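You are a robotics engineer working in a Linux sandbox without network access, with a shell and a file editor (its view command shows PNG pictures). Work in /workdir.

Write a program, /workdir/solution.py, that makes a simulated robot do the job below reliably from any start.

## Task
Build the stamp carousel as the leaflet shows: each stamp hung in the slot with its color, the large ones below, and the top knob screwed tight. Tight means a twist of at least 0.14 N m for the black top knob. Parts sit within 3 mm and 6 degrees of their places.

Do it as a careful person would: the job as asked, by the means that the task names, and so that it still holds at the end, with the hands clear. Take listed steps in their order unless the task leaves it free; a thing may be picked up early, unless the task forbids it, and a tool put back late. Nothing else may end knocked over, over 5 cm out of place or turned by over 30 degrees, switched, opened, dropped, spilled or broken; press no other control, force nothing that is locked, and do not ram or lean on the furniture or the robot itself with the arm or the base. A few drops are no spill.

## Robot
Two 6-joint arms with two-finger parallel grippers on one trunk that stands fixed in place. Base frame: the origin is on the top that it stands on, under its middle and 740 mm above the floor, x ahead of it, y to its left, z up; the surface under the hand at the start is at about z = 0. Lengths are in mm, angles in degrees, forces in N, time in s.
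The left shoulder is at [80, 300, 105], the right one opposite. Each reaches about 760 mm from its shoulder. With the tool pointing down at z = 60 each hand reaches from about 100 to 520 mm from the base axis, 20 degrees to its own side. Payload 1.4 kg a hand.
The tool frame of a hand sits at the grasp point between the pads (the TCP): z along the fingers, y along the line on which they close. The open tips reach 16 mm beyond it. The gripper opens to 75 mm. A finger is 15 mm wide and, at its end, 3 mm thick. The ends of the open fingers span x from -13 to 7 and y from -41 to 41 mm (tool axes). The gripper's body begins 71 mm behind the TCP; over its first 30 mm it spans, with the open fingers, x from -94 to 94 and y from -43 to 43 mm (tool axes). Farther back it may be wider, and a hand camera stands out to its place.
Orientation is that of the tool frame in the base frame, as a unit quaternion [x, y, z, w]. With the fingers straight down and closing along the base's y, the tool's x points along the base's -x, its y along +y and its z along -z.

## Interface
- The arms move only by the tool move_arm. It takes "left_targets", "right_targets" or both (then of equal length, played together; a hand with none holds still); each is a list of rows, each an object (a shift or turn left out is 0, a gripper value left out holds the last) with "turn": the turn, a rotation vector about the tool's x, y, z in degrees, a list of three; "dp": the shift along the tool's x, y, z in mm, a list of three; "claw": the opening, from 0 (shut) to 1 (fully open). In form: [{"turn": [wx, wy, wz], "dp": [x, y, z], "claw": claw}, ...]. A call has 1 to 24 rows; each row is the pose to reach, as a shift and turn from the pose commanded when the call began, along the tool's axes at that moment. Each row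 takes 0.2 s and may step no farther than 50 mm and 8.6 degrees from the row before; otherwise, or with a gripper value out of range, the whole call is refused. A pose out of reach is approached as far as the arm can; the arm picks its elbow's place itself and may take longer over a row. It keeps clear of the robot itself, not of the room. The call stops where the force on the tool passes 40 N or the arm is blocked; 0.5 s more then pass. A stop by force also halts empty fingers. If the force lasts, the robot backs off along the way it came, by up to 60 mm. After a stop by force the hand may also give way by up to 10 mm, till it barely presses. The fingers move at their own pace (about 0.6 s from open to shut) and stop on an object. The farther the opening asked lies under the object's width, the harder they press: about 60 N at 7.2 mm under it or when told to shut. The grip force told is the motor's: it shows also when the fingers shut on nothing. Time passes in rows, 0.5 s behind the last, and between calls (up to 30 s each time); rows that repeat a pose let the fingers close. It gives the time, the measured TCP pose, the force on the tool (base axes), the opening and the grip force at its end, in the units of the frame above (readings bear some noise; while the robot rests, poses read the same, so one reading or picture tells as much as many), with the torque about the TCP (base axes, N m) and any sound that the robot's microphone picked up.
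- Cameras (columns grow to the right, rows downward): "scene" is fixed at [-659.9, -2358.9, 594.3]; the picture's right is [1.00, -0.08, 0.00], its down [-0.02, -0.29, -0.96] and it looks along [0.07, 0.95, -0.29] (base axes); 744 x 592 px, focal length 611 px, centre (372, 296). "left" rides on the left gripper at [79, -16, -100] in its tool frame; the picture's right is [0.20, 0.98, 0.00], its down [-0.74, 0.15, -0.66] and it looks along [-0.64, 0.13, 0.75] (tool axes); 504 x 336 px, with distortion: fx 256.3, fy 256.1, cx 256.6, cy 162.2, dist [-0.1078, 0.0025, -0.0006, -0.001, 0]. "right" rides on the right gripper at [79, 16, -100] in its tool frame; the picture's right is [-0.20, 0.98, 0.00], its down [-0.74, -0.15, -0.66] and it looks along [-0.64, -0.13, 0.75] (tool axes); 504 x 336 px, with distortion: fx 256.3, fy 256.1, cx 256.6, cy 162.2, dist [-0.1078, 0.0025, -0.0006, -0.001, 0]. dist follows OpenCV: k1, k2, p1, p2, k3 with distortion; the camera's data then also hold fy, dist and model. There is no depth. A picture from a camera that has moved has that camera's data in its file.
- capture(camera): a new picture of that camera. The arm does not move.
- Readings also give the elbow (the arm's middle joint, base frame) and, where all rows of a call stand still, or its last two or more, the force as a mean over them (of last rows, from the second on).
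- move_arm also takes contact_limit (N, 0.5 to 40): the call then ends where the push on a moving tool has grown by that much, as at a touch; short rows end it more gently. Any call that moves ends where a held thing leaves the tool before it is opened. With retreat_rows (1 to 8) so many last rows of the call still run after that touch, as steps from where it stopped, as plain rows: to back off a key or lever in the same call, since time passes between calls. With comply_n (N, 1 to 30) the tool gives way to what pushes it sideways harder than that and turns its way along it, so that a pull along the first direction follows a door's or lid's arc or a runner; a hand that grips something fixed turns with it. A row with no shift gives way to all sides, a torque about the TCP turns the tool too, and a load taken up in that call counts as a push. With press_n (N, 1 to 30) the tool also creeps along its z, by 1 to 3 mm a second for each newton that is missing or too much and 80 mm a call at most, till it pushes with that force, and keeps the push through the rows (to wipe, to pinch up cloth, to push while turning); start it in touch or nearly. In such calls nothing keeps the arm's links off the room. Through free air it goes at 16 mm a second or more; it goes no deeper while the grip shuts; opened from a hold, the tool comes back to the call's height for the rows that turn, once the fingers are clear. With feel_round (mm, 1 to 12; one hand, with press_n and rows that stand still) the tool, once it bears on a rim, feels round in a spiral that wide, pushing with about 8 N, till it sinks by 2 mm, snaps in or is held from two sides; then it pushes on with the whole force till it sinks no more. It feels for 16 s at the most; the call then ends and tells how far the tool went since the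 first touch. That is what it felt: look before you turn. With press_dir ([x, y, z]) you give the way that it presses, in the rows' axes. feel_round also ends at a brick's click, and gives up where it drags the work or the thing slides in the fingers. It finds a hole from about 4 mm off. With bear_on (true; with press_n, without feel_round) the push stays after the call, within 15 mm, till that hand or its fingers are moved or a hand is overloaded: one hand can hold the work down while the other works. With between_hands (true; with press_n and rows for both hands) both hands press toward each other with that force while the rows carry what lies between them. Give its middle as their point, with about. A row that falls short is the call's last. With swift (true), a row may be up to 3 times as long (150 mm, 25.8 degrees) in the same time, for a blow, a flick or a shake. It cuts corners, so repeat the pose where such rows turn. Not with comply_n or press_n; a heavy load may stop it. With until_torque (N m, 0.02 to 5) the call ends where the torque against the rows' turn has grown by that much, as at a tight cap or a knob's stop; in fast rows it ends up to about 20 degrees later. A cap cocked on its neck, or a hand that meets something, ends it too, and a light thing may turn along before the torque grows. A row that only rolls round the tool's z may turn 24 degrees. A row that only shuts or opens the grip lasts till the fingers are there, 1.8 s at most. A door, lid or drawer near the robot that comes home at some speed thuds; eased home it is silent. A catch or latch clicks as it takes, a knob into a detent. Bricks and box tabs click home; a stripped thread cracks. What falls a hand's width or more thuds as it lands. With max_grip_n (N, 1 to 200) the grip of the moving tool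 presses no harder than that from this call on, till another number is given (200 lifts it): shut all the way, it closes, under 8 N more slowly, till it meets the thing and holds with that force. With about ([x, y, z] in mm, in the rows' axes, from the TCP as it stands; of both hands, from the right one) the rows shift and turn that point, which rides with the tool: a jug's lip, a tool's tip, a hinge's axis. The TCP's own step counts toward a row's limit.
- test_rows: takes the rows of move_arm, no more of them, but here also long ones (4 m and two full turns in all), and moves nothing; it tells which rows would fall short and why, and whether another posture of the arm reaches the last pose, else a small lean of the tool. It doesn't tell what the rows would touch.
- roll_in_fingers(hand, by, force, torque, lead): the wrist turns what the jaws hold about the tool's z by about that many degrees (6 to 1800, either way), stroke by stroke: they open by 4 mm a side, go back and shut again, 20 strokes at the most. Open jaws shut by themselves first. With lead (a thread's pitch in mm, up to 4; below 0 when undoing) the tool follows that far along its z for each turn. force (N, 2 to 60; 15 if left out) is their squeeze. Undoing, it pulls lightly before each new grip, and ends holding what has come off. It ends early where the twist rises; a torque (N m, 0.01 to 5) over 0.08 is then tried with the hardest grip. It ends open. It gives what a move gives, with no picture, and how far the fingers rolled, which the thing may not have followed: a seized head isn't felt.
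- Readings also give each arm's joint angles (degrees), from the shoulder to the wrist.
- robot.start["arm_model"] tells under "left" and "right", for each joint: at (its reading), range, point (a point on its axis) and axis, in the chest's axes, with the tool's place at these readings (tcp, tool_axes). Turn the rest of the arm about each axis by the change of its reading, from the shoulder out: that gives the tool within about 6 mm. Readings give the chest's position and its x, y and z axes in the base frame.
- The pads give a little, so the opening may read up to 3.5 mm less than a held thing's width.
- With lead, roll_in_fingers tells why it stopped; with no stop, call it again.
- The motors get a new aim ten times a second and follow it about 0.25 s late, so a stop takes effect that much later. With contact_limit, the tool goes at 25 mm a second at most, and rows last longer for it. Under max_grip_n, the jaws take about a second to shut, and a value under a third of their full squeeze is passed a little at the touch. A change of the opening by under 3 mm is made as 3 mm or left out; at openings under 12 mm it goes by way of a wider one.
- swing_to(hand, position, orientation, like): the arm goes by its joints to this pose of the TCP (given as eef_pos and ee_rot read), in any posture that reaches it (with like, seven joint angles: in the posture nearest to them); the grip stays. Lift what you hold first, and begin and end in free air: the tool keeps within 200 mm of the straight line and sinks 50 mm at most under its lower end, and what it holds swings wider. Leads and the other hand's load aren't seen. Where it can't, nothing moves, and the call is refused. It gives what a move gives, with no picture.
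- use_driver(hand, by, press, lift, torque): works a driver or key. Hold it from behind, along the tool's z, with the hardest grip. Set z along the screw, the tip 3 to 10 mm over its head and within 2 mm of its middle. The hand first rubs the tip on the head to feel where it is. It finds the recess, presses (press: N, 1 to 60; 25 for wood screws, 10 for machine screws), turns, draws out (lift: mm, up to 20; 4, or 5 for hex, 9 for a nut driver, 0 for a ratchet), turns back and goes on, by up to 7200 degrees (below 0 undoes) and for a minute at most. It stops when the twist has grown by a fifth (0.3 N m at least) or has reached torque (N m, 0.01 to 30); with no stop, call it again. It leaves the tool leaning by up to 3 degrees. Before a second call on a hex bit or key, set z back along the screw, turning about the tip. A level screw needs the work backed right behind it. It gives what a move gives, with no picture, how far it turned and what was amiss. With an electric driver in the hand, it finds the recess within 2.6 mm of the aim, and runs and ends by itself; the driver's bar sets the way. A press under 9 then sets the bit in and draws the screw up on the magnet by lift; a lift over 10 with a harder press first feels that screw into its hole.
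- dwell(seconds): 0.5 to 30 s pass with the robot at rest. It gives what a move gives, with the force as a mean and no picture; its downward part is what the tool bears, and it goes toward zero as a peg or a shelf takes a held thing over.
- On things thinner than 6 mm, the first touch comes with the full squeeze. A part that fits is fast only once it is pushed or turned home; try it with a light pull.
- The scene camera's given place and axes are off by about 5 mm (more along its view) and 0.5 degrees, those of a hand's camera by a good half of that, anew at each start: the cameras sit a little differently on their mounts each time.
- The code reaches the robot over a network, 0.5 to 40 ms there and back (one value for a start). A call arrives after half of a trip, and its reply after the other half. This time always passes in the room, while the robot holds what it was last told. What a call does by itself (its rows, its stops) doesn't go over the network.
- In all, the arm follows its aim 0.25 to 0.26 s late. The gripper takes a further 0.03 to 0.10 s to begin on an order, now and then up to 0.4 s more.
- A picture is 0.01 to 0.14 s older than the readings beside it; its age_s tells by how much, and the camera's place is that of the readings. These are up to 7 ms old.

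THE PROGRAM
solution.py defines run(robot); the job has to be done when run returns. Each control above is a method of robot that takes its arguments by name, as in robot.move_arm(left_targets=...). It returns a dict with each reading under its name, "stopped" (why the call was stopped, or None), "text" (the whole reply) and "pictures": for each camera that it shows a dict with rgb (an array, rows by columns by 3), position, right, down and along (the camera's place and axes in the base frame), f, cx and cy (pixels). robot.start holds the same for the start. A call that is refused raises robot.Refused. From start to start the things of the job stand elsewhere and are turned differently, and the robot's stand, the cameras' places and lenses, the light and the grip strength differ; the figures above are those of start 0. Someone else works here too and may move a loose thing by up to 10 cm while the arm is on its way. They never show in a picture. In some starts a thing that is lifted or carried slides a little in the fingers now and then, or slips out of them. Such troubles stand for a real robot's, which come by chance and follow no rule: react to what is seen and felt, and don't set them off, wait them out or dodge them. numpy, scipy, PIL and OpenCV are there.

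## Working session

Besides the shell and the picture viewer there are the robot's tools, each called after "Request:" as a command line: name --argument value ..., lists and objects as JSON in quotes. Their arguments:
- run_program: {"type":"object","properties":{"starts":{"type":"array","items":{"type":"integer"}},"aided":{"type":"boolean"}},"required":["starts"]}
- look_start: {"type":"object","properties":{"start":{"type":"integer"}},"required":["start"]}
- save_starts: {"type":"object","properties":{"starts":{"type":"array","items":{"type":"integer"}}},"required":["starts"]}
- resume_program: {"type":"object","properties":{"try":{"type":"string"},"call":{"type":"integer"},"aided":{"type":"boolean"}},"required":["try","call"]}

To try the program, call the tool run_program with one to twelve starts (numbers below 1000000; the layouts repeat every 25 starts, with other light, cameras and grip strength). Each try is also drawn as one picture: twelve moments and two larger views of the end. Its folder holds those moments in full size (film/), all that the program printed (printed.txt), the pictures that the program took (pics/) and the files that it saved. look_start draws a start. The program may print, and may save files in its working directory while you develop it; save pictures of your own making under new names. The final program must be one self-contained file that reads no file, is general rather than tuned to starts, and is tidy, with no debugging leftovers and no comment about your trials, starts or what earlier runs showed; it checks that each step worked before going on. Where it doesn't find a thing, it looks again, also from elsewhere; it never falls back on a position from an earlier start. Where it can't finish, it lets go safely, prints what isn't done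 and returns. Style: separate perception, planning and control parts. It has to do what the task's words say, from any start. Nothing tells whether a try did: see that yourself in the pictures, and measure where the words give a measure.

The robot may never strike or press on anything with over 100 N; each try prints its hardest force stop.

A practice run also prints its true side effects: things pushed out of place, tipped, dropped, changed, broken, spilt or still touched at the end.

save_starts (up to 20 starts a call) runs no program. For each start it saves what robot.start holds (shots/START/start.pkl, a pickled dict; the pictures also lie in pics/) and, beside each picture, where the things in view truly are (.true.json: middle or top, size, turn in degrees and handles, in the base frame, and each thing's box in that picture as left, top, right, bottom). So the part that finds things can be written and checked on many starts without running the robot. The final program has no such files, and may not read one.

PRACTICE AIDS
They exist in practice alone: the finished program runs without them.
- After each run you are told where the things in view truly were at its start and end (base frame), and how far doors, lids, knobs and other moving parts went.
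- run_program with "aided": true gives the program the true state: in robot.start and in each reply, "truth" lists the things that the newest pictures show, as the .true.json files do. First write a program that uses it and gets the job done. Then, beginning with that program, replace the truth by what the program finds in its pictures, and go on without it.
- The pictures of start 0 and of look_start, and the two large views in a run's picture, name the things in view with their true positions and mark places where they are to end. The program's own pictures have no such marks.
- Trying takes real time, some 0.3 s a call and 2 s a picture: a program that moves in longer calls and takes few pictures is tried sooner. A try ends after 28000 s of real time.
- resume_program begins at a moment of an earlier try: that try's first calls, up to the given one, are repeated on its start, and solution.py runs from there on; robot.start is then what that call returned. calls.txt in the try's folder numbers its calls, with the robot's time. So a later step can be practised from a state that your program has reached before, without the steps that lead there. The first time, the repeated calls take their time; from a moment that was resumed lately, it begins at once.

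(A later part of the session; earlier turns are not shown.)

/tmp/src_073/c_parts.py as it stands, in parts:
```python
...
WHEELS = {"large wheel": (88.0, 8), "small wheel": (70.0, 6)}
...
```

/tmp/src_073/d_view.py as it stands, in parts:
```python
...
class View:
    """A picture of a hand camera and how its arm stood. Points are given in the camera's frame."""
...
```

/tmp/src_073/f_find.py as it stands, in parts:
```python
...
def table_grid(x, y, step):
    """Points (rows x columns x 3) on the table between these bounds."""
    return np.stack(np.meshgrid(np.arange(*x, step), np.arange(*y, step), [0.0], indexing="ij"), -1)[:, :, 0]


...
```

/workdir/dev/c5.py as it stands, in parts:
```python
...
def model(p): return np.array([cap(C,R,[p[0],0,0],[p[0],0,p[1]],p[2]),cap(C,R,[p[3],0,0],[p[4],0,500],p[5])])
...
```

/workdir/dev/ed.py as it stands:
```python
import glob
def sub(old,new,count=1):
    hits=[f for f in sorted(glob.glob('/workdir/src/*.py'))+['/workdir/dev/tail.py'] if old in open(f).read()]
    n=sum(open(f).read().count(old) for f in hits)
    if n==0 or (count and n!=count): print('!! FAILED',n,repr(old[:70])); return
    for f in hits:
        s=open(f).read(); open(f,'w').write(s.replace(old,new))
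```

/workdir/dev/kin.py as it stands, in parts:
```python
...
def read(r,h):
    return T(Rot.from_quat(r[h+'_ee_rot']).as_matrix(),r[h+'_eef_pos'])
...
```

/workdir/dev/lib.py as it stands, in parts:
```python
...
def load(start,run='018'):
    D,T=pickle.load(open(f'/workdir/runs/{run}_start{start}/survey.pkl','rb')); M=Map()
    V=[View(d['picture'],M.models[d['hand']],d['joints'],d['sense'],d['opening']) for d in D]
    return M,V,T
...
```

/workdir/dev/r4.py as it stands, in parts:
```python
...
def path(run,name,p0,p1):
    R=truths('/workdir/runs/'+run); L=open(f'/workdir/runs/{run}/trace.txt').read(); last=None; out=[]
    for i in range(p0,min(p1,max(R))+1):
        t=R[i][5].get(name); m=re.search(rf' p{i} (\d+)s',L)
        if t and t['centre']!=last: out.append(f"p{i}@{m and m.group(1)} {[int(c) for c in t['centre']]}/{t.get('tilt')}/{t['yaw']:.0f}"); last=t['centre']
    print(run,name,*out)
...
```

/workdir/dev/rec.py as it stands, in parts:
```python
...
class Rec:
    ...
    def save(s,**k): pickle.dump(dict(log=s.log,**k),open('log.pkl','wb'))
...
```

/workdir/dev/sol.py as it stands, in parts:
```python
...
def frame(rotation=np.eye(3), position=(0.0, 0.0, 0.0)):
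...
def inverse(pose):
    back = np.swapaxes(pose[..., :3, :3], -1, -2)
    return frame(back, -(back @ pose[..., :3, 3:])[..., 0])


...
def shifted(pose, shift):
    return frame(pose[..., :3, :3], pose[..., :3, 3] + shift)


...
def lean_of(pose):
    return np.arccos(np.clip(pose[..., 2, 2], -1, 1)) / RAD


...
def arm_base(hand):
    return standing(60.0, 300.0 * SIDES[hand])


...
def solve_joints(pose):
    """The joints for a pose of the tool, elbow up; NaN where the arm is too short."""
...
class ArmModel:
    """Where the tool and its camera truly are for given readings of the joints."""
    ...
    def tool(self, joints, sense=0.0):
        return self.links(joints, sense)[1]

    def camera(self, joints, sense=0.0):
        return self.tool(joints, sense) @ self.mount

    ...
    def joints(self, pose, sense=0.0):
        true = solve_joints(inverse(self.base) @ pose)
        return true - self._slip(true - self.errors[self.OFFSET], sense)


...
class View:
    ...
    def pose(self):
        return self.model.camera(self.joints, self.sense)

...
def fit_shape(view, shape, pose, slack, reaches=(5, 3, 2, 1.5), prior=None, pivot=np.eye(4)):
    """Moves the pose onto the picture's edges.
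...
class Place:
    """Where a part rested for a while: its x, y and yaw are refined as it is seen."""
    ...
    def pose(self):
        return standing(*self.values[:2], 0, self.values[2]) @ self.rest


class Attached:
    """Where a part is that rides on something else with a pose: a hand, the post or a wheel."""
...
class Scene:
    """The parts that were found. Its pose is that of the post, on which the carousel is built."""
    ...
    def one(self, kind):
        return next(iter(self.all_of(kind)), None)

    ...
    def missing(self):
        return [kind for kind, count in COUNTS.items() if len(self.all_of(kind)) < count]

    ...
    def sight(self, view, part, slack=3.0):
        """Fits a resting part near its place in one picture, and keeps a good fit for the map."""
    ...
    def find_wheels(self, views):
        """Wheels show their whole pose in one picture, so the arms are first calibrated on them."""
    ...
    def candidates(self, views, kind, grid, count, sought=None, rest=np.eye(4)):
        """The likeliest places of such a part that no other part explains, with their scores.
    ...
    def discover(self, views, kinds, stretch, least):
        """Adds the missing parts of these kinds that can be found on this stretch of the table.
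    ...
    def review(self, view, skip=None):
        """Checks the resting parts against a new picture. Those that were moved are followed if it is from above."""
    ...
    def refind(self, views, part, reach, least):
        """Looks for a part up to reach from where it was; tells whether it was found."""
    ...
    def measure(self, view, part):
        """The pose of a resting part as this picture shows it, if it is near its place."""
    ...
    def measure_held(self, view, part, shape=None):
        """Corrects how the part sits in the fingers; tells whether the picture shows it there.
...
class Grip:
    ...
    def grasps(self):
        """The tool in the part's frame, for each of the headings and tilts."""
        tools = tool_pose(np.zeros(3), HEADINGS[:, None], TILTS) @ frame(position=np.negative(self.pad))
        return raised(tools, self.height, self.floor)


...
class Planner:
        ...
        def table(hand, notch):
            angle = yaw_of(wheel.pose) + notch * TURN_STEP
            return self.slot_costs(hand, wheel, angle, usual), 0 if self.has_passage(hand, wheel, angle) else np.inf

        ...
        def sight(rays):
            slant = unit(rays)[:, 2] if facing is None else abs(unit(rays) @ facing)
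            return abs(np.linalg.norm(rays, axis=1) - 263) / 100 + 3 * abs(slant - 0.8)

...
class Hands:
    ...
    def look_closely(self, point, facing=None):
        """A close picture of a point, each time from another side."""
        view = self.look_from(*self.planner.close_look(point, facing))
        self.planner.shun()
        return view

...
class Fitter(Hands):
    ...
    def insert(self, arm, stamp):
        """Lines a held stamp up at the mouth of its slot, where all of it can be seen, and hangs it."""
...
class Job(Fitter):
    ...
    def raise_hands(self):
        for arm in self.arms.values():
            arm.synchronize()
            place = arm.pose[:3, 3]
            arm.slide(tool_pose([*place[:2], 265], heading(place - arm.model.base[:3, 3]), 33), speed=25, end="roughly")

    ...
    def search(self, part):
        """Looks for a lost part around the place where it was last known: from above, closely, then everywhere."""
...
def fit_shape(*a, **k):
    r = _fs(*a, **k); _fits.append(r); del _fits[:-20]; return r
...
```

```bash
cd /workdir; paste <(awk '{print $1,$2,substr($4,1,4)}' runs/073_start720/calls.txt) <(awk '{print $2,substr($4,1,4)}' runs/074_start720/calls.txt) | awk 'NR<=100 && (NR%6==1 || $3!=$5)' | tr '\n' '|' | cut -c1-1500; echo; ls runs/073_start720/pics/*.png | sed -n '28,75p' | xargs -n1 basename | tr '\n' ' '; f=$(ls runs/073_start720/pics/*.json | sed -n 40p); cat $f; grep -n "def fit_near" -B2 -A12 src/d_view.py; cat src/e_map.py
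```

```text
1 1.2 swin	1.3 swin|7 10.5 move	10.2 move|13 19.7 move	19.5 move|19 34.2 move	33.8 move|25 50.9 swin	50.2 swin|31 62.2 move	64.5 move|35 70.4 capt	75.8 move|36 75.2 move	75.9 capt|37 75.2 capt	77.8 move|38 77.3 move	77.8 capt|39 77.3 capt	80.5 move|40 82.7 move	80.5 capt|41 83.4 swin	86.3 move|42 87.3 move	87.0 swin|43 87.3 capt	91.5 move|44 89.7 move	91.5 capt|45 89.7 capt	95.5 move|46 93.6 move	95.5 capt|47 93.6 capt	97.2 move|49 100.9 move	102.5 capt|50 100.9 capt	104.5 move|51 103.0 move	104.5 capt|52 103.0 capt	107.3 move|53 105.8 move	107.3 capt|54 105.8 capt	109.8 move|55 108.7 move	109.8 capt|61 123.8 move	125.3 move|66 130.6 capt	134.1 move|67 133.1 move	134.1 capt|68 133.1 capt	136.7 move|69 136.4 move	136.7 capt|70 136.4 capt	140.1 move|71 142.3 move	140.1 capt|72 143.1 swin	145.4 move|73 147.4 move	146.2 swin|74 147.4 capt	150.1 move|75 149.5 move	150.1 capt|76 149.5 capt	153.4 move|77 151.5 move	153.4 capt|79 156.8 capt	157.6 capt|85 168.3 swin	169.2 swin|89 193.5 capt	190.8 swin|91 195.4 capt	192.9 capt|95 207.1 capt	201.8 move|97 211.4 capt	210.2 move|98 213.7 move	210.2 capt|99 213.7 capt	210.3 test|

094_left.png 096_left.png 100_left.png 103_left.png 105_left.png 110_right.png 113_right.png 115_right.png 118_right.png 120_right.png 122_right.png 124_right.png 129_left.png 131_left.png 136_left.png 141_left.png 145_left.png 149_left.png 154_left.png 158_left.png 163_left.png 171_left.png 176_left.png 180_left.png 185_left.png 189_left.png 197_left.png 201_left.png 209_left.png 214_left.png 218_left.png 226_left.png 230_left.png 238_left.png 242_left.png 250_left.png 262_left.png 264_left.png 268_left.png 270_left.png 275_left.png 281_right.png 285_right.png 287_right.png 289_right.png 293_left.png 295_left.png 298_left.png {"position": [374.1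, 107.1, 210.1], "right": [0.0925, 0.9885, -0.1198], "down": [0.3451, 0.0811, 0.9351], "along": [0.934, -0.1278, -0.3336], "f": 256.3, "cx": 256.6, "cy": 162.2, "fy": 256.1, "dist": [-0.1078, 0.0025, -0.0006, -0.001, 0], "model": "radial", "age_s": 0.028}202-
203-
204:def fit_near(view, shape, pose, slack, pivot, slips, enough):
205-    """The fit of a shape that is most likely still at this pose, but may have made one of these slips."""
206-    starts = [(pose, (2.5, 2, 1.5))] + [(pose @ pivot @ slip @ inverse(pivot), (9, 6, 4, 3, 2, 1.5)) for slip in slips]
207-    return best_fit((fit_shape(view, shape, start, slack, reaches, pose, pivot) for start, reaches in starts), enough)


# ======================================================================================
# Perception: one map of the table and the errors of both arms, from all that was seen
# ======================================================================================

class Place:
    """Where a part rested for a while: its x, y and yaw are refined as it is seen."""

    def __init__(self, pose, rest=np.eye(4)):
        level = pose @ inverse(rest)
        self.values, self.rest = np.r_[level[:2, 3], yaw_of(level)], rest

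    @property
    def pose(self):
        return standing(*self.values[:2], 0, self.values[2]) @ self.rest


class Attached:
    """Where a part is that rides on something else with a pose: a hand, the post or a wheel."""

    def __init__(self, base, offset):
        self.base, self.offset = base, offset

    @property
    def pose(self):
        return self.base.pose @ self.offset


class Sighting:
    """The fit of a part at a place in one picture."""

    FLOOR = np.diag(np.square([0.3, 0.3, 0.3, 0.12, 0.12, 0.12]))

    def __init__(self, view, fit, place):
        self.model, self.joints, self.sense = view.model, view.joints, view.sense
        self.back, self.pull, self.place, self.rest = inverse(fit.pose), fit.pull, place, place.rest
        spread = np.linalg.inv(0.25 * fit.information + 1e-4 * np.eye(6)) + self.FLOOR
        self.scale = np.linalg.inv(np.linalg.cholesky(spread))


class Map:
    def __init__(self):
        self.models = {hand: ArmModel(hand) for hand in SIDES}
        self.sightings = []

    def knows(self, model):
        """Whether this arm's camera has seen enough to tell how the arm truly stands."""
        return len({tuple(sighting.joints) for sighting in self.sightings if sighting.model is model}) >= 3

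    @staticmethod
    def _misses(model, sightings):
        """How far each sighting lies from the map, in units of its own uncertainty, and the
        slopes of that by the model's errors and by the place's values."""
        joints, senses, backs, pulls, scales, rests, values = map(np.array, zip(*[
            (one.joints, one.sense, one.back, one.pull, one.scale, one.rest, one.place.values) for one in sightings]))

        def misses(errors, values):
            cameras = ArmModel(model.hand, errors).camera(joints, senses)
            seen = inverse(cameras) @ standing(values[:, 0], values[:, 1], 0, values[:, 2]) @ rests
            return np.einsum("nij,nj->ni", scales, to_twist(backs @ seen) - pulls)

        now = misses(model.errors, values)
        nudged = [misses(model.errors + row[:-3], values + row[-3:]) for row in 0.001 * np.eye(len(model.errors) + 3)]
        return now, np.moveaxis(nudged - now, 0, -1) / 0.001

    def adjust(self, tolerances=(3,)):
        """Refines places and arm models; sightings far beyond the tolerance count for little."""
        places = list(dict.fromkeys(sighting.place for sighting in self.sightings))
        count = len(ArmModel.USUAL)
        index = {place: 2 * count + 3 * number + np.arange(3) for number, place in enumerate(places)}
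        firmness = np.r_[np.tile(ArmModel.SPREAD, 2) ** -2.0, np.full(3 * len(places), 1e-4)]
        for tolerance in tolerances:
            normal, moment = np.diag(firmness), np.zeros(len(firmness))
            for first, model in zip((0, count), self.models.values()):
                moment[first:first + count] = (ArmModel.USUAL - model.errors) / ArmModel.SPREAD ** 2
                own = [sighting for sighting in self.sightings if sighting.model is model]
                for sighting, miss, slope in zip(own, *self._misses(model, own)) if own else ():
                    used = np.r_[first:first + count, index[sighting.place]]
                    weight = 1 / (1 + miss @ miss / tolerance ** 2)
                    normal[np.ix_(used, used)] += weight * slope.T @ slope
                    moment[used] -= weight * slope.T @ miss
            step = np.linalg.solve(normal, moment)
            for first, model in zip((0, count), self.models.values()):
                model.revise(model.errors + step[first:first + count])
            for place in places:
                place.values = place.values + step[index[place]]
```

```bash
cd /workdir; cat > dev/mm.py <<'EOF'
import sys,glob
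from PIL import Image, ImageDraw
run,out,cols=sys.argv[1],sys.argv[2],int(sys.argv[3]); fs=sys.argv[4:]
ims=[Image.open(glob.glob(f'/workdir/runs/{run}/pics/{int(f):03d}_*.png')[0]).convert('RGB').rotate(180) for f in fs]
W=Image.new('RGB',(504*cols,336*((len(ims)-1)//cols+1)))
for i,im in enumerate(ims):
    ImageDraw.Draw(im).text((4,4),fs[i],fill=(255,255,0)); W.paste(im,(504*(i%cols),336*(i//cols)))
W.save(out)
EOF
python3 dev/mm.py 073_start720 /tmp/m.png 3 131 136 141 145 242 250 262 264 268; python3 - <<'EOF'
import glob,json
for f in sorted(glob.glob('/workdir/runs/073_start720/pics/*.json'))[39:70]:
    d=json.load(open(f)); print(f[-14:-5],d['position'],end=' | ')
EOF
```

```text
/129_left [374.1, 107.1, 210.1] | /131_left [442.3, 219.7, 210.3] | /136_left [428.3, 64.1, 70.5] | /141_left [429.7, 67.0, 119.8] | /145_left [222.4, 81.5, 264.1] | /149_left [222.8, 83.6, 262.0] | /154_left [223.3, 84.9, 263.5] | /158_left [224.8, 91.0, 262.4] | /163_left [223.6, 91.0, 263.0] | /171_left [228.2, 89.9, 264.2] | /176_left [222.6, 86.1, 264.4] | /180_left [225.2, 89.2, 262.7] | /185_left [223.0, 85.6, 264.1] | /189_left [224.3, 87.6, 265.2] | /197_left [225.5, 81.4, 263.8] | /201_left [219.9, 86.5, 263.3] | /209_left [228.9, 91.1, 263.5] | /214_left [220.7, 85.8, 262.2] | /218_left [223.9, 94.1, 261.8] | /226_left [230.1, 87.4, 261.8] | /230_left [227.4, 90.9, 263.0] | /238_left [224.6, 82.1, 263.5] | /242_left [219.6, 86.5, 263.2] | /250_left [231.0, 87.8, 262.2] | /262_left [215.2, 88.6, 65.6] | /264_left [215.2, 88.6, 65.7] | /268_left [279.7, -74.9, 406.3] | /270_left [340.8, 92.9, 449.0] | /275_left [327.0, 113.3, 436.0] | 281_right [330.6, -286.3, 391.7] | 285_right [336.0, 6.1, 448.7] | 
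```

View /tmp/m.png

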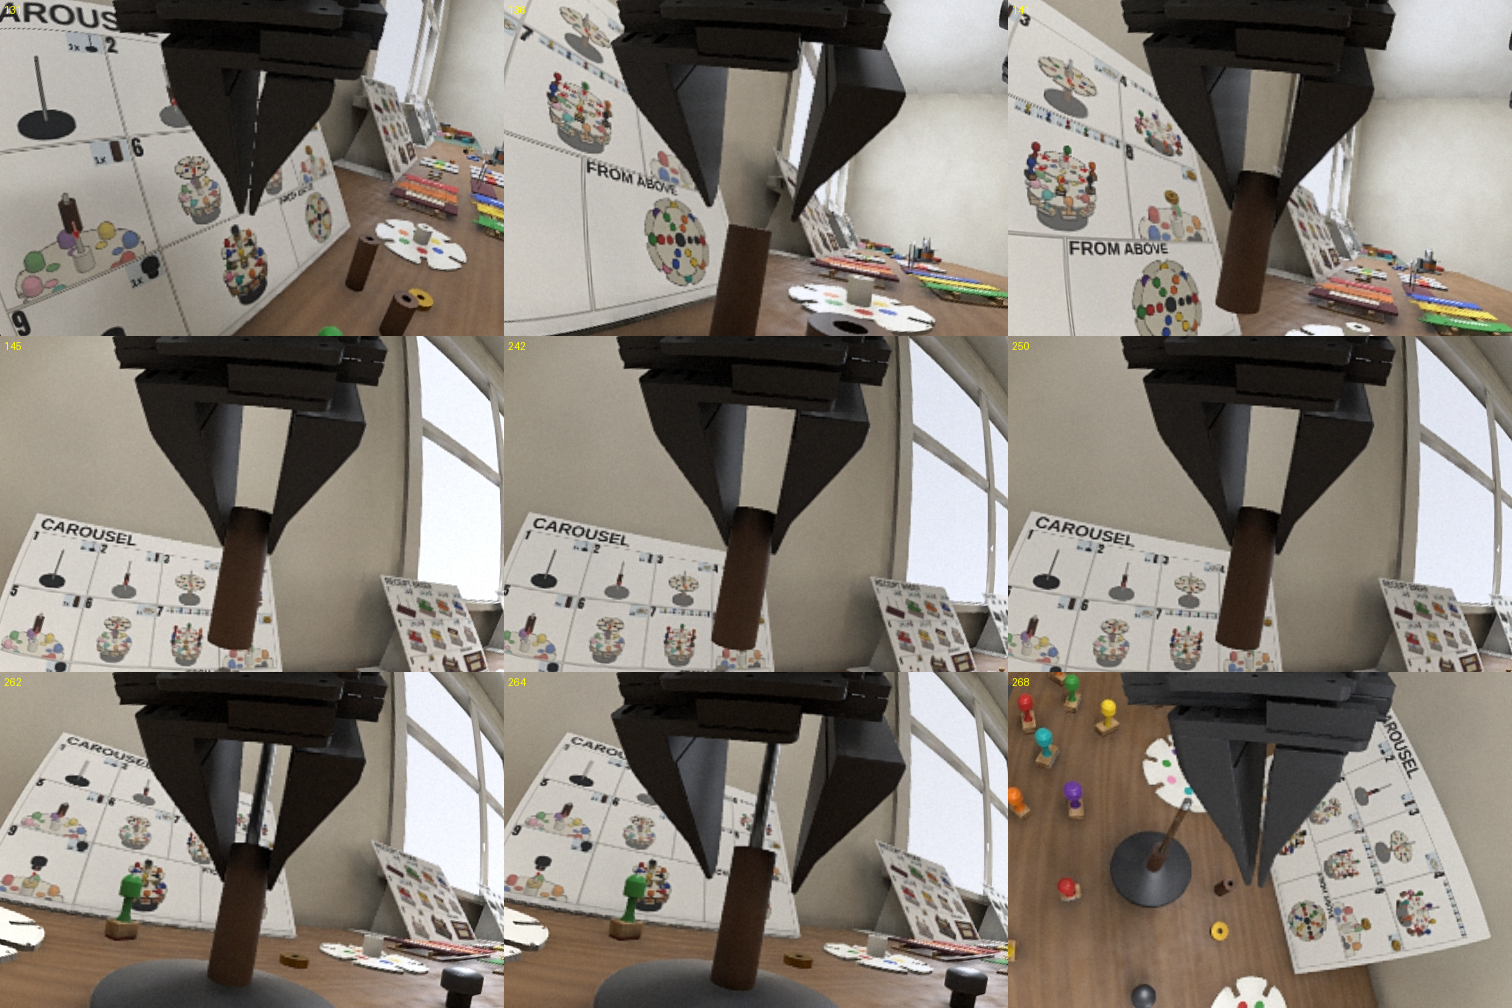

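```bash
cd /workdir; grep -n "class View" -A32 src/d_view.py; cat > dev/rp.py <<'EOF'
import sys,glob,json,os,numpy as np
from PIL import Image
os.chdir('/tmp'); 
import types
S=types.ModuleType('S'); sys.modules['S']=S
exec(''.join(open(f).read() for f in sorted(glob.glob('/workdir/src/[a-y]_*.py'))),S.__dict__)
globals().update({k:v for k,v in S.__dict__.items() if not k.startswith('__')})
np.set_printoptions(precision=1,suppress=True,linewidth=170)
def pictures(run):
    out=[]
    for f in sorted(glob.glob(f'/workdir/runs/{run}/pics/*.json'),key=lambda f:int(os.path.basename(f).split('_')[0])):
        n,hand=os.path.basename(f)[:-5].split('_')[:2]
        if hand not in SIDES: continue
        d=json.load(open(f)); d['file']=f[:-5]+'.png'
        cam=frame(Rotation.from_matrix(np.c_[d['right'],d['down'],d['along']]).as_matrix(),d['position'])
        j=solve_joints(inverse(arm_base(hand))@cam@inverse(ArmModel(hand).mount))
        out.append((int(n),hand,d,j))
    return out
def view(scene,pic,prev=None,opening=3):
    n,hand,d,j=pic; d=dict(d,rgb=np.array(Image.open(d['file']).convert('RGB')))
    v=View(d,scene.map.models[hand],j,np.zeros(6) if prev is None else np.clip((j-prev)/0.2,-1,1),opening); v.n=n
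    return v
EOF
python3 - <<'EOF'
import sys; sys.path.insert(0,'/workdir/dev')
from rp import *
for p in pictures('073_start720')[:46]: print(p[0],p[1][0],p[3].round(),end=' ')
EOF
```

```text
7:class View:
8-    """A picture of a hand camera and how its arm stood. Points are given in the camera's frame."""
9-
10-    def __init__(self, picture, model, joints, sense, opening):
11-        self.model, self.joints, self.sense = model, joints, sense
12-        self.rgb = picture["rgb"].astype(np.float32)
13-        self.light = (self.rgb / 255) ** 2.2
14-        self.size = np.array(self.rgb.shape[1::-1])
15-        self.focal = np.array([picture["f"], picture.get("fy", picture["f"])], float)
16-        self.centre = np.array([picture["cx"], picture["cy"]], float)
17-        self.lens = np.array(picture.get("dist", np.zeros(5)), float)
18-        self.hidden = np.zeros(self.rgb.shape[:2], np.uint8)
19-        for hull in finger_hulls(opening):
20-            self.cover(self.hidden, apply(inverse(model.mount), hull), 4)
21-        self.hidden[int(0.78 * self.size[1]):, int(0.12 * self.size[0]):int(0.88 * self.size[0])] = 1
22-
23-    @property
24-    def pose(self):
25-        return self.model.camera(self.joints, self.sense)
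26-
27-    def project(self, points):
28-        """Pixels of the points; what is far outside the picture stays outside."""
29-        flat = points[..., :2] / np.maximum(points[..., 2:], 1.0)
30-        x, y = flat[..., 0], flat[..., 1]
31-        k1, k2, p1, p2, k3 = self.lens
32-        r2 = np.minimum(x * x + y * y, 2.6)
33-        scale = 1 + r2 * (k1 + r2 * (k2 + r2 * k3))
34-        near = r2 < 2.6
35-        bent = np.stack([x * scale + near * (2 * p1 * x * y + p2 * (r2 + 2 * x * x)),
36-                         y * scale + near * (2 * p2 * x * y + p1 * (r2 + 2 * y * y))], -1)
37-        return np.clip(bent * self.focal + self.centre, -5000, 5000)
38-
39-    def locate(self, points):
0 l [-1. 25. 78. 77.  1. -1.] 0 r [ 1. 25. 74. 81. -1.  1.] 12 l [ -60.  -17.   87.   81.    1. -110.] 15 l [ -30.  -17.   87.   81.   -0. -111.] 17 l [   0.  -17.   87.   81.  -25. -110.] 20 l [-60. -17.  87.  82.  25. -60.] 22 l [ -0. -17.  87.  81.  -0. -60.] 27 l [-15. -17.  87.  81.  -1. 109.] 37 r [ -15.  -17.   87.   81.    1. -109.] 39 r [  60.  -16.   86.   82.   25. -110.] 43 r [ 46. -17.  87.  81.   0.  -0.] 45 r [ 60. -17.  87.  80. -25.  60.] 48 r [  0.  -1.  74.  78. -26. 109.] 50 r [ 44. -17.  87.  81.  -1. 111.] 55 l [ -60.   -1.   74.   78.    1. -110.] 58 l [ -30.  -16.   86.   81.  -25. -110.] 60 l [-15. -17.  87.  82.  25.  -1.] 65 l [-45.  13.  60.  74.  -0. 109.] 67 l [-15.  14.  59.  75.  -1. 110.] 69 l [ 15. -17.  87.  81. -25. 110.] 78 r [  -0.  -17.   87.   81.    1. -110.] 80 r [  15.   13.   60.   74.    0. -110.] 82 r [ 60.  -1.  74.  78.  -0. -60.] 85 r [ 30. -17.  87.  81.  -0.  -1.] 87 r [60. 13. 60. 74. -0. 59.] 89 r [ 60.  17.  63.  54. -25. 109.] 94 l [ -60.   17.   62.   54.   25. -110.] 96 l [ -45.  -17.   87.   81.   25. -110.] 100 l [-15.  13.  60.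  74.   0. 109.] 103 l [ 45. -17.  87.  81. -25. 110.] 105 l [ 75. -18.  87.  81.  -0. 110.] 110 r [60. 13. 60. 74.  2. 60.] 113 r [ 76.  21.  83.  28. -18. -13.] 115 r [85.  0. 89. 39.  2.  7.] 118 r [-15.  14.  76.  70.   1.   7.] 120 r [-19.  17.  72.  75.  -9. -36.] 122 r [-29. -14. 104.  71.  -2.  -7.] 124 r [-22. -13. 102.  73.  10.  39.] 129 l [-27.  30.  59.  60.  -5. -10.] 131 l [-17.  42.  39.  76.  18.  34.] 136 l [-31.  31.  91.   5.  32.  18.] 141 l [-30.  28.  83.  15.  33.  18.] 145 l [-48. -12.  98.  36. -17. -14.] 149 l [-48. -13.  99.  34. -16. -13.] 154 l [-47. -13.  99.  35. -15. -13.] 158 l [-46. -14. 100.  34. -12. -11.] 
```

```bash
cd /workdir; cat > dev/rp2.py <<'EOF'
from rp import *
def survey(run, groups, last):
    pics=pictures(run); sc=Scene(); prev={}; V=[]
    for p in pics:
        if p[0]>last: break
        V.append(view(sc,p,prev.get(p[1]),75 if p[0]==0 else 3)); prev[p[1]]=p[3]
    views=V[:2]; sc.find_wheels(views)
    stretch=lambda: sc.pose[1,3]+np.array([-450,560]) if sc.one('foot') else (-700,1100)
    for lo,hi in groups:
        new=[v for v in V if lo<=v.n<=hi]; views+=new; sc.find_wheels(new); sc.discover(views,['foot'],stretch(),0.66)
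        print(hi,[(str(p),p.pose[:2,3]) for p in sc.parts])
    sc.discover(views,Job.LOOSE_KINDS,stretch(),0.7); print(sc.missing(),sc.pose[:2,3])
    for v in V:
        if v not in views:
            views.append(v); sc.review(v); sc.discover(views,Job.LOOSE_KINDS,stretch(),0.7); print(v.n,sc.missing(),sc.pose[:2,3])
    sc.discover(views,Job.LOOSE_KINDS,stretch(),0.58)
    return sc,V
if __name__=='__main__':
    sc,V=survey('073_start720',[(12,27),(37,50),(55,69),(78,89),(94,105),(110,110)],131)
    print([(str(p),p.pose[:2,3].round()) for p in sc.parts])
    for h,m in sc.map.models.items(): print(h,m.errors[:12])
    f=sc.one('foot')
    for s in sc.map.sightings:
        if s.place is f.place:
            seen=s.model.camera(s.joints,s.sense)@inverse(s.back); print(s.model.hand,s.joints.round(),seen[:3,3],round(lean_of(seen),1))
EOF
cd dev; time python3 rp2.py
```

```text
27 [('large wheel', array([416.6, 223.3])), ('small wheel', array([ 435.1, -223.1])), ('foot', array([327.2,  37.4]))]
50 [('large wheel', array([411.4, 221.9])), ('small wheel', array([ 428.2, -224.8])), ('foot', array([321.3,  36.2]))]
69 [('large wheel', array([411.2, 223.3])), ('small wheel', array([ 428. , -224.1])), ('foot', array([320.8,  37.6]))]
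89 [('large wheel', array([410. , 223.4])), ('small wheel', array([ 428.6, -223.7])), ('foot', array([320.4,  37.4]))]
105 [('large wheel', array([410.2, 223.2])), ('small wheel', array([ 428.6, -223.8])), ('foot', array([320.4,  37.2]))]
110 [('large wheel', array([410.3, 223.2])), ('small wheel', array([ 428.7, -223.8])), ('foot', array([320.5,  37.2]))]
['large stamp', 'small stamp'] [321.7  36.2]
113 ['large stamp'] [321.8  36. ]
115 ['large stamp'] [321.8  36.3]
118 ['large stamp'] [321.8  36.3]
120 [] [321.8  36.3]
122 [] [321.8  36.2]
124 [] [321.8  36.1]
129 [] [321.8  36.1]
131 [] [321.6  36. ]
[('large wheel', array([411., 223.])), ('small wheel', array([ 430., -224.])), ('foot', array([322.,  36.])), ('knob', array([ 286., -137.])), ('small stamp', array([462.,  81.])), ('collar', array([410., -76.])), ('long sleeve', array([479., -52.])), ('small stamp', array([ 182., -248.])), ('large stamp', array([202., 349.])), ('large stamp', array([174., 225.])), ('short sleeve', array([426., -10.])), ('large stamp', array([353., 395.])), ('large stamp', array([263., 299.])), ('large stamp', array([369., 476.])), ('small stamp', array([ 171., -208.])), ('small stamp', array([211.,   9.])), ('large stamp', array([169., 416.])), ('small stamp', array([146., 131.])), ('large stamp', array([218., 137.])), ('small stamp', array([136., -55.])), ('large stamp', array([137., 294.]))]
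left [-7.4 -0.8 -2.   0.  -1.3 -0.  -0.3  0.1  1.1 -1.1  1.9  4.1]
right [ 7.4  0.8 -4.6 -0.4 -1.5 -0.  -1.1  0.4  0.7  4.6 -0.5 -3.5]
left [ -60.  -17.   87.   81.    1. -110.] [321.8  35.2  -1.1] 0.5
left [ -30.  -17.   87.   81.   -0. -111.] [322.1  36.4  -0.9] 0.5
left [-60. -17.  87.  82.  25. -60.] [321.9  35.3  -0.8] 0.2
left [-15. -17.  87.  81.  -1. 109.] [322.8  37.1  -2.5] 0.5
real	0m31.067s
user	0m37.612s
sys	0m0.424s
```

```bash
cd /workdir/dev; cat > rp3.py <<'EOF'
from rp2 import *
import pickle
sc,V=survey('073_start720',[(12,27),(37,50),(55,69),(78,89),(94,105),(110,110)],131)
pics=[p for p in pictures('073_start720') if 131<=p[0]<=275]
sl=sc.one('long sleeve'); foot=sc.one('foot')
class A: pass
arm=A()
for a,b in zip(pics,pics[1:]):
    v=view(sc,b,a[3],42 if b[0] in(136,264) else 20.5 if b[0]<264 else 3); arm.pose=v.model.tool(v.joints,v.sense)
    if b[0]==136: sc.review(v,skip=sl); print('seen',sc.measure(v,sl)[:3,3],sc.pose[:2,3]); continue
    if b[0]==141:
        g=GRIPS['long sleeve'].grasps[0,-1]; sl.place=Attached(arm,inverse(g))
        for k in range(3): sc.measure_held(v,sl)
    if b[0]<=262:
        ok=sc.measure_held(v,sl); print(b[0],ok,(sl.pose-sc.pose)[:3,3],round(lean_of(sl.pose),1),sl.place.offset[:3,3])
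    if b[0]>=262:
        fit=fit_shape(v,foot.shape,inverse(v.pose)@foot.pose,(8,8,2,1,1,1),(20,12,8,5,3,2)); print('  foot',fit.support,fit.samples,(v.pose@fit.pose-sc.pose)[:3,3])
EOF
python3 rp3.py | tail -32
```

```text
122 [] [321.8  36.2]
124 [] [321.8  36.1]
129 [] [321.8  36.1]
131 [] [321.6  36. ]
seen [479.  -51.1  -0.1] [321.6  35.9]
141 True [159.2 -86.9  75.7] 0.2 [47.6  0.7 31.9]
145 True [  9.1  -1.4 218.1] 0.3 [47.4  0.8 32.1]
149 True [  8.   -2.6 217.9] 0.9 [47.5  0.7 32. ]
154 True [  7.6  -3.4 218.3] 0.6 [47.4  0.8 32.1]
158 True [  7.2  -2.5 218.3] 0.7 [47.5  0.7 32. ]
163 True [  6.7  -1.8 217.9] 0.6 [47.5  0.8 31.9]
171 True [ 10.4  -3.5 218.9] 0.6 [47.4  0.7 32.1]
176 True [  7.1  -2.4 218.9] 0.2 [47.6  0.8 31.8]
180 True [  8.9  -1.2 218.6] 1.0 [47.5  0.8 32. ]
185 True [  7.2  -4.9 218.9] 0.8 [47.4  0.8 32.1]
189 True [  8.4  -0.1 219.1] 0.2 [47.5  0.8 32. ]
197 True [ 10.7  -5.4 218.1] 0.2 [47.5  0.8 32. ]
201 True [  4.3  -1.7 218.1] 0.3 [47.6  0.8 31.8]
209 True [ 11.5  -1.2 218.5] 0.2 [47.6  0.8 31.9]
214 True [  4.9  -4.  218.3] 0.8 [47.6  0.8 31.8]
218 True [  6.2   1.  218.4] 0.7 [47.7  0.7 31.6]
226 True [ 14.7  -3.4 218.7] 1.3 [47.5  0.8 32. ]
230 True [ 11.1   1.3 218.1] 0.1 [47.6  0.7 31.9]
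238 True [  9.2  -6.6 218.7] 0.3 [47.6  0.7 31.8]
242 True [  3.9  -2.1 218.8] 0.2 [47.7  0.8 31.6]
250 True [ 14.5  -2.5 217.7] 0.6 [47.5  0.8 31.9]
262 True [ 0.   2.7 19.4] 0.7 [47.5  0.9 31.8]
  foot 0.8095238095238095 63 [0.1 1.9 0.2]
  foot 0.746031746031746 63 [-0.9  1.4  0.4]
  foot 0.984 125 [-1.2 -0.5  0.8]
  foot 1.0 116 [-0.6 -1.   3.3]
  foot 0.9831932773109243 119 [ 0.3 -0.4  2.3]
```

```bash
cd /workdir; python3 - <<'EOF'
import glob,re,numpy as np
R=[];foot={}
for f in sorted(glob.glob('runs/0[3-7]*/trace.txt')):
    part=None;n=0
    for l in open(f):
        m=re.search(r'\] POST (\w+) (.*) cost',l)
        if m: part=m.group(2);n=0;h=m.group(1)
        if ' held ' in l: n+=1
        m=re.search(r'caught True \[ *([-\d.]+) +([-\d.]+)',l)
        if m: R.append((np.hypot(float(m[1]),float(m[2])),n,part,f[5:-10],m[1],m[2]))
        m=re.search(r'SURVEY.*foot\[ *([-\d.]+) +([-\d.]+)',l)
        if m: foot.setdefault(int(f.split('start')[1].split('/')[0])%25,[]).append(float(m[2]))
d=np.array([r[0] for r in R]); print(len(d),np.percentile(d,[50,90,99,100]).round(1),np.bincount([r[1] for r in R]))
for r in sorted(R)[::-1][:8]: print(r)
print({k:(min(v),max(v)) for k,v in sorted(foot.items())})
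EOF
sed -n '/^def trial/,/^def [a-z_]*(/p' src/f_find.py | head -50
```

```text
521 [1.1 2.1 3.3 9.2] [  0 431  42  19   7   7   2   4   2   1   1   0   2   0   0   0   0   0
   0   0   0   0   0   0   0   0   0   0   0   0   0   0   0   0   0   2
   0   0   1]
(np.float64(9.167878707749137), 9, 'collar', '047_start257', '-5.8', '-7.1')
(np.float64(4.833218389437829), 1, 'long sleeve', '056_start418', '-4.4', '-2.')
(np.float64(4.360045871318328), 1, 'long sleeve', '058_start621', '-3.5', '-2.6')
(np.float64(3.4365680554879163), 1, 'long sleeve', '062_start630', '-3.4', '-0.5')
(np.float64(3.3600595232822887), 2, 'long sleeve', '058_start507', '-2.7', '-2.')
(np.float64(3.324154027718932), 1, 'short sleeve', '055_start419', '2.4', '-2.3')
(np.float64(3.312099032335839), 6, 'knob', '032_start202', '1.6', '2.9')
(np.float64(3.27566787083184), 1, 'large wheel', '055_start422', '-2.8', '1.7')
{0: (-159.0, -157.0), 1: (137.0, 138.0), 2: (-162.0, -161.0), 3: (131.0, 132.0), 4: (-163.0, -162.0), 5: (-10.0, -10.0), 6: (-19.0, -18.0), 7: (440.0, 445.0), 8: (238.0, 239.0), 9: (141.0, 141.0), 10: (131.0, 133.0), 11: (-164.0, -163.0), 12: (142.0, 144.0), 13: (34.0, 34.0), 14: (35.0, 35.0), 15: (137.0, 138.0), 16: (42.0, 43.0), 17: (-59.0, -58.0), 18: (37.0, 38.0), 19: (-62.0, -61.0), 20: (35.0, 35.0), 21: (-163.0, -162.0), 22: (231.0, 233.0), 23: (-12.0, -11.0), 24: (338.0, 339.0)}
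def trial(views, kind, spot, rest):
    """How well (0 to 1) the pictures agree on a part of this kind near the spot, and its place."""
    shape = SHAPES[kind]
    if lean_of(rest) > 45:
        pose = align(views, shape, standing(*spot, np.arange(0, 360, 12)) @ rest, 20)
        pose = align(views, shape, pose @ inverse(rest) @ standing(0, 0, 0, np.arange(-9, 10, 3)) @ rest, 4)
    else:
        pose = align(views, shape, [standing(*spot)], 30 if kind == "foot" else 14)
        if kind in STAMPS:
            pose = align(views, shape, pose @ standing(0, 0, 0, np.arange(0, 180, 15)), 4)
    slack, reaches = (4, (7, 5, 3, 2, 1.5)) if kind == "foot" else (1.5, (3, 2, 1.5))
    fits = [fit_shape(view, shape, inverse(view.pose) @ pose, (slack, slack, 1, 0.3, 0.3, 5), reaches, pivot=inverse(rest))
            for view in views]
    weights = np.minimum([fit.samples for fit in fits], 70)
    return weights @ [fit.support for fit in fits] / (weights.sum() + 8), Place(pose, rest)


def sight_quality(view, cameras, points, border=22):
```

```bash
cd /workdir/dev; cat > rp4.py <<'EOF'
import sys,glob,re,pickle,os
os.chdir('/tmp'); sys.path.insert(0,'/workdir/dev')
import sol; from sol import *
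for f in sorted(glob.glob('/workdir/runs/05[5-8]*/trace.txt')+glob.glob('/workdir/runs/062*/trace.txt')):
    t=open(f).read(); m=re.search(r'\[(\d+) p\d+ \d+s\] POST \w+ long sleeve',t); c=re.search(r'caught True \[ *([-\d.]+) +([-\d.]+)',t)
    if not (m and c): continue
    try: j=pickle.load(open(f[:-9]+f'st/{m[1]}.pkl','rb'))
    except Exception as e: continue
    foot=j.scene.one('foot'); S=[s for s in j.scene.map.sightings if s.place is foot.place]
    d=np.array([(s.model.camera(s.joints,s.sense)@inverse(s.back)-foot.pose)[:2,3] for s in S]).reshape(-1,2)
    print(f[14:-10][-3:],len(S),c[1],c[2],'!'*int(np.hypot(float(c[1]),float(c[2]))>3),d.round().tolist() if np.hypot(float(c[1]),float(c[2]))>3 else '',end=' | ')
EOF
python3 rp4.py
```

```text
418 5 -0.4 -0.5   | 419 7 -0. 1.1   | 420 6 -1.5 -2.6 ! [[0.0, -0.0], [0.0, 0.0], [10.0, -2.0], [-0.0, 1.0], [-0.0, 1.0], [-0.0, -0.0]] | 421 2 -2. -1.6   | 422 4 -2.7 0.8   | 423 7 -1.7 0.1   | 424 4 -1.9 -0.5   | 425 10 -1.6 1.1   | 426 6 -1.8 0.2   | 427 4 -2.2 -0.8   | 428 4 -0.6 0.6   | 429 6 -1.2 1.4   | 418 14 -4.4 -2. ! [[1.0, -1.0], [0.0, 1.0], [1.0, 0.0], [0.0, 0.0], [0.0, 0.0], [-0.0, 0.0], [-0.0, -1.0], [0.0, 0.0], [0.0, -0.0], [0.0, 0.0], [1.0, 1.0], [-1.0, 0.0], [-0.0, -0.0], [-1.0, -1.0]] | 419 7 -0.7 0.2   | 420 12 1.4 -0.9   | 421 11 -0.8 0.4   | 423 7 -0.2 -1.7   | 424 15 -1.1 -1.1   | 507 5 -2.7 -2. ! [[0.0, -0.0], [0.0, -0.0], [1.0, 1.0], [1.0, -3.0], [0.0, -1.0]] | 612 4 -0. 0.9   | 613 9 -0.9 -1.6   | 614 4 -1.1 -0.2   | 615 5 -1.3 -0.6   | 616 5 -0.3 0.8   | 617 2 -0.6 2.   | 618 3 -0. -0.6   | 619 2 -0.9 -1.1   | 620 4 -0.8 -0.2   | 621 3 -3.5 -2.6 ! [[1.0, 0.0], [0.0, 0.0], [-1.0, -1.0]] | 622 3 -2.4 0.2   | 630 5 -3.4 -0.5 ! [[-0.0, -0.0], [0.0, 1.0], [0.0, 1.0], [1.0, 1.0], [-1.0, -4.0]] | 631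 4 -2.1 -0.8   | 632 6 -2.1 -1.   | 633 5 -0.4 -0.9   | 634 7 -1.4 0.3   | 635 5 -0.4 -1.2   | 636 4 -2.1 -0.3   | 637 3 -0.4 -0.4   | 638 8 -0.8 -1.4   | 639 8 -0.4 0.9   | 640 5 -1. -0.2   | 641 4 -1.2 1.   | 
```

```bash
cd /workdir/dev; nproc; sed -n '/^def align/,/^def trial/p' ../src/f_find.py; grep -n '"foot"' ../src/c_parts.py; cat > rp5.py <<'EOF'
from rp2 import *
sc,V=survey('073_start720',[(12,27),(37,50),(55,69),(78,89),(94,105),(110,110)],131)
foot=sc.one('foot'); P=foot.pose.copy()
for v in V:
    row=[]
    for d in ((0,0),(10,0),(-10,0),(0,10)):
        foot.place=Place(shifted(P,[*d,0])); n=len(sc.map.sightings)
        fit=sc.sight(v,foot,4)
        if fit: row.append(f'{fit.support:.2f}/{fit.samples} {((v.pose@fit.pose)-P)[:2,3].round()}')
    if row: print(v.n,v.model.hand[0],*row)
for views in (V[:8],V[:14],V[:32],V):
    foot.place=Place(P); sc.parts=[p for p in sc.parts if p.kind in WHEELS] if len(views)<33 else sc.parts
    c=sc.candidates(views,'foot',table_grid((200,450),(-100,200),3),5); print([(round(s,2),(p.pose-P)[:2,3]) for s,p,k in c if s>0.5])
EOF
python3 rp5.py | tail -42
```

```text
2
def align(views, shape, poses, reach):
    """Of these poses, each shifted over the table by up to reach, the one that best meets edges."""
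    shifts = box(*[np.linspace(-reach, reach, int(reach) + 1)] * 2, [0])
    total, weight = np.zeros((2, len(poses), len(shifts)))
    for view in views:
        back = inverse(view.pose)
        for number, pose in enumerate(poses):
            line = outline(view, shape, back @ pose, spacing=3)
            if len(line.points) > 10:
                middle = apply(back @ pose, line.points).mean(0)
                pixels = line.pixels + (view.project(middle + shifts @ back[:3, :3].T) - view.project(middle))[:, None]
                step = np.clip(500 / middle[2], 1.2, 3) * line.normals
                contrast = np.linalg.norm(view.sample(pixels + step) - view.sample(pixels - step), axis=-1)
                shown = view.shows(pixels)
                total[number] += np.sum(shown * contrast / (contrast + 25), 1)
                weight[number] += shown.sum(1)
    number, best = np.unravel_index(np.argmax(total / (weight + 10)), total.shape)
    return shifted(poses[number], shifts[best])


def trial(views, kind, spot, rest):
123:          "foot": Shape([turned("iron", (FOOT_RADIUS, 0), (FOOT_RADIUS, 8.4), (54, 10), (12, FOOT_TOP), count=64)],
27 [('large wheel', array([416.6, 223.3])), ('small wheel', array([ 435.1, -223.1])), ('foot', array([327.2,  37.4]))]
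50 [('large wheel', array([411.4, 221.9])), ('small wheel', array([ 428.2, -224.8])), ('foot', array([321.3,  36.2]))]
69 [('large wheel', array([411.2, 223.3])), ('small wheel', array([ 428. , -224.1])), ('foot', array([320.8,  37.6]))]
89 [('large wheel', array([410. , 223.4])), ('small wheel', array([ 428.6, -223.7])), ('foot', array([320.4,  37.4]))]
105 [('large wheel', array([410.2, 223.2])), ('small wheel', array([ 428.6, -223.8])), ('foot', array([320.4,  37.2]))]
110 [('large wheel', array([410.3, 223.2])), ('small wheel', array([ 428.7, -223.8])), ('foot', array([320.5,  37.2]))]
['large stamp', 'small stamp'] [321.7  36.2]
113 ['large stamp'] [321.8  36. ]
115 ['large stamp'] [321.8  36.3]
118 ['large stamp'] [321.8  36.3]
120 [] [321.8  36.3]
122 [] [321.8  36.2]
124 [] [321.8  36.1]
129 [] [321.8  36.1]
131 [] [321.6  36. ]
12 l 0.97/68 [-1. -1.] 0.58/64 [7. 1.] 0.97/68 [-1. -1.] 0.45/65 [2. 4.]
15 l 0.96/81 [0. 0.] 0.23/81 [10.  0.] 0.24/82 [-12.  -1.] 0.38/87 [1. 9.]
20 l 1.00/67 [-1. -1.] 0.69/61 [ 9. -3.] 1.00/66 [-1. -1.] 0.34/71 [-1.  6.]
27 l 1.00/49 [1. 2.] 0.39/46 [ 7. -1.] 0.43/49 [-11.  -1.] 1.00/49 [1. 3.]
39 r 0.97/71 [ 1. -1.] 0.96/71 [ 1. -1.] 0.39/67 [-5. -0.] 0.96/71 [ 1. -1.]
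43 r 0.99/101 [ 1. -1.] 0.99/101 [ 1. -1.] 0.31/102 [-5.  0.] 0.75/99 [1. 0.]
48 r 1.00/87 [ 1. -2.] 0.50/82 [4. 3.] 0.34/88 [-9.  2.] 0.60/83 [-1.  5.]
50 r 1.00/64 [ 1. -2.] 0.53/62 [5. 1.] 0.24/62 [-9. -0.] 0.25/56 [ 1. 10.]
55 l 1.00/48 [0. 0.] 0.86/43 [7. 2.] 0.36/55 [-12.   1.] 0.39/46 [3. 8.]
60 l 1.00/55 [ 2. -0.] 0.98/55 [ 3. -1.] 0.33/52 [-4. -3.] 0.26/54 [-0.  7.]
65 l 0.97/147 [ 1. -1.] 0.34/147 [ 9. -0.] 0.26/145 [-9.  1.] 0.32/149 [ 1. 10.]
67 l 0.99/102 [1. 0.] 0.99/102 [1. 1.] 0.49/102 [-4. -1.] 0.39/103 [-0.  3.]
80 r 1.00/40 [-1.  0.] 1.00/40 [-0. -0.] 0.33/42 [-13.   2.] 0.70/37 [-5.  9.]
82 r 0.98/82 [-0.  1.] 0.68/81 [2. 4.] 0.30/86 [-11.  -0.] 0.32/84 [-0.  6.]
85 r 0.98/110 [0. 0.] 0.39/108 [5. 0.] 0.38/111 [-4.  1.] 1.00/110 [1. 0.]
87 r 0.98/134 [0. 1.] 0.51/131 [7. 1.] 0.22/138 [-9.  0.] 0.28/134 [-1. 11.]
89 r 1.00/32 [-0.  1.] 1.00/29 [ 5. -2.] 0.32/38 [-12.   1.] 1.00/32 [-0.  1.]
96 l 1.00/43 [1. 0.] 0.98/44 [1. 0.] 1.00/43 [0. 0.] 0.98/43 [1. 0.]
100 l 0.99/103 [1. 2.] 0.99/103 [2. 2.] 0.46/102 [-4. -0.] 0.99/103 [2. 2.]
105 l 0.94/47 [-0.  2.] 0.96/46 [1. 1.] 0.94/47 [-1.  2.] 0.93/46 [-1.  3.]
110 r 0.98/136 [0. 1.] 0.53/133 [7. 1.] 0.30/141 [-10.  -1.] 0.22/136 [1. 7.]
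[(np.float64(0.95), array([1.4, 5. ]))]
[(np.float64(0.95), array([1.4, 2. ]))]
[(np.float64(0.94), array([0.4, 1. ]))]
[(np.float64(0.94), array([0.4, 1. ]))]
```

```bash
cd /workdir; cat > /tmp/e5.py <<'EOF'
import sys; sys.path.insert(0,'/workdir/dev')
from ed import sub
sub('''        views = list(self.lenses.values())
        self.scene.find_wheels(views)
        self.raise_hands()
        self.survey(views)
''','''        """Maps the table. The foot is found once more at the end, in all pictures and with both arms calibrated."""
        views = list(self.lenses.values())
        self.scene.find_wheels(views)
        self.raise_hands()
        self.survey(views)
        self.scene.refind(views, self.scene.one("foot"), 40, 0.8)
''')
sub("np.linalg.norm(on_post[:2, 3]) < 8 and","np.linalg.norm(on_post[:2, 3]) < 15 and")
sub('''            view = self.look_closely(part.centre)
            part.fitted = (''','''            view = self.look_closely(part.centre)
            self.scene.review(view)
            part.fitted = (''')
EOF
python3 /tmp/e5.py; python3 - <<'EOF'
import glob,os
from PIL import Image, ImageDraw
fs=sorted(glob.glob('/workdir/runs/073_start715/pics/*.png'),key=lambda f:int(os.path.basename(f).split('_')[0]))
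print(len(fs)); fs=fs[-90:-34]
W=Image.new('RGB',(8*200,7*134))
for i,f in enumerate(fs):
    im=Image.open(f).convert('RGB').rotate(180).resize((200,134)); ImageDraw.Draw(im).text((2,2),os.path.basename(f)[:5],fill=(255,255,0)); W.paste(im,(200*(i%8),134*(i//8)))
W.save('/tmp/m.png')
EOF
```

```text
181
```

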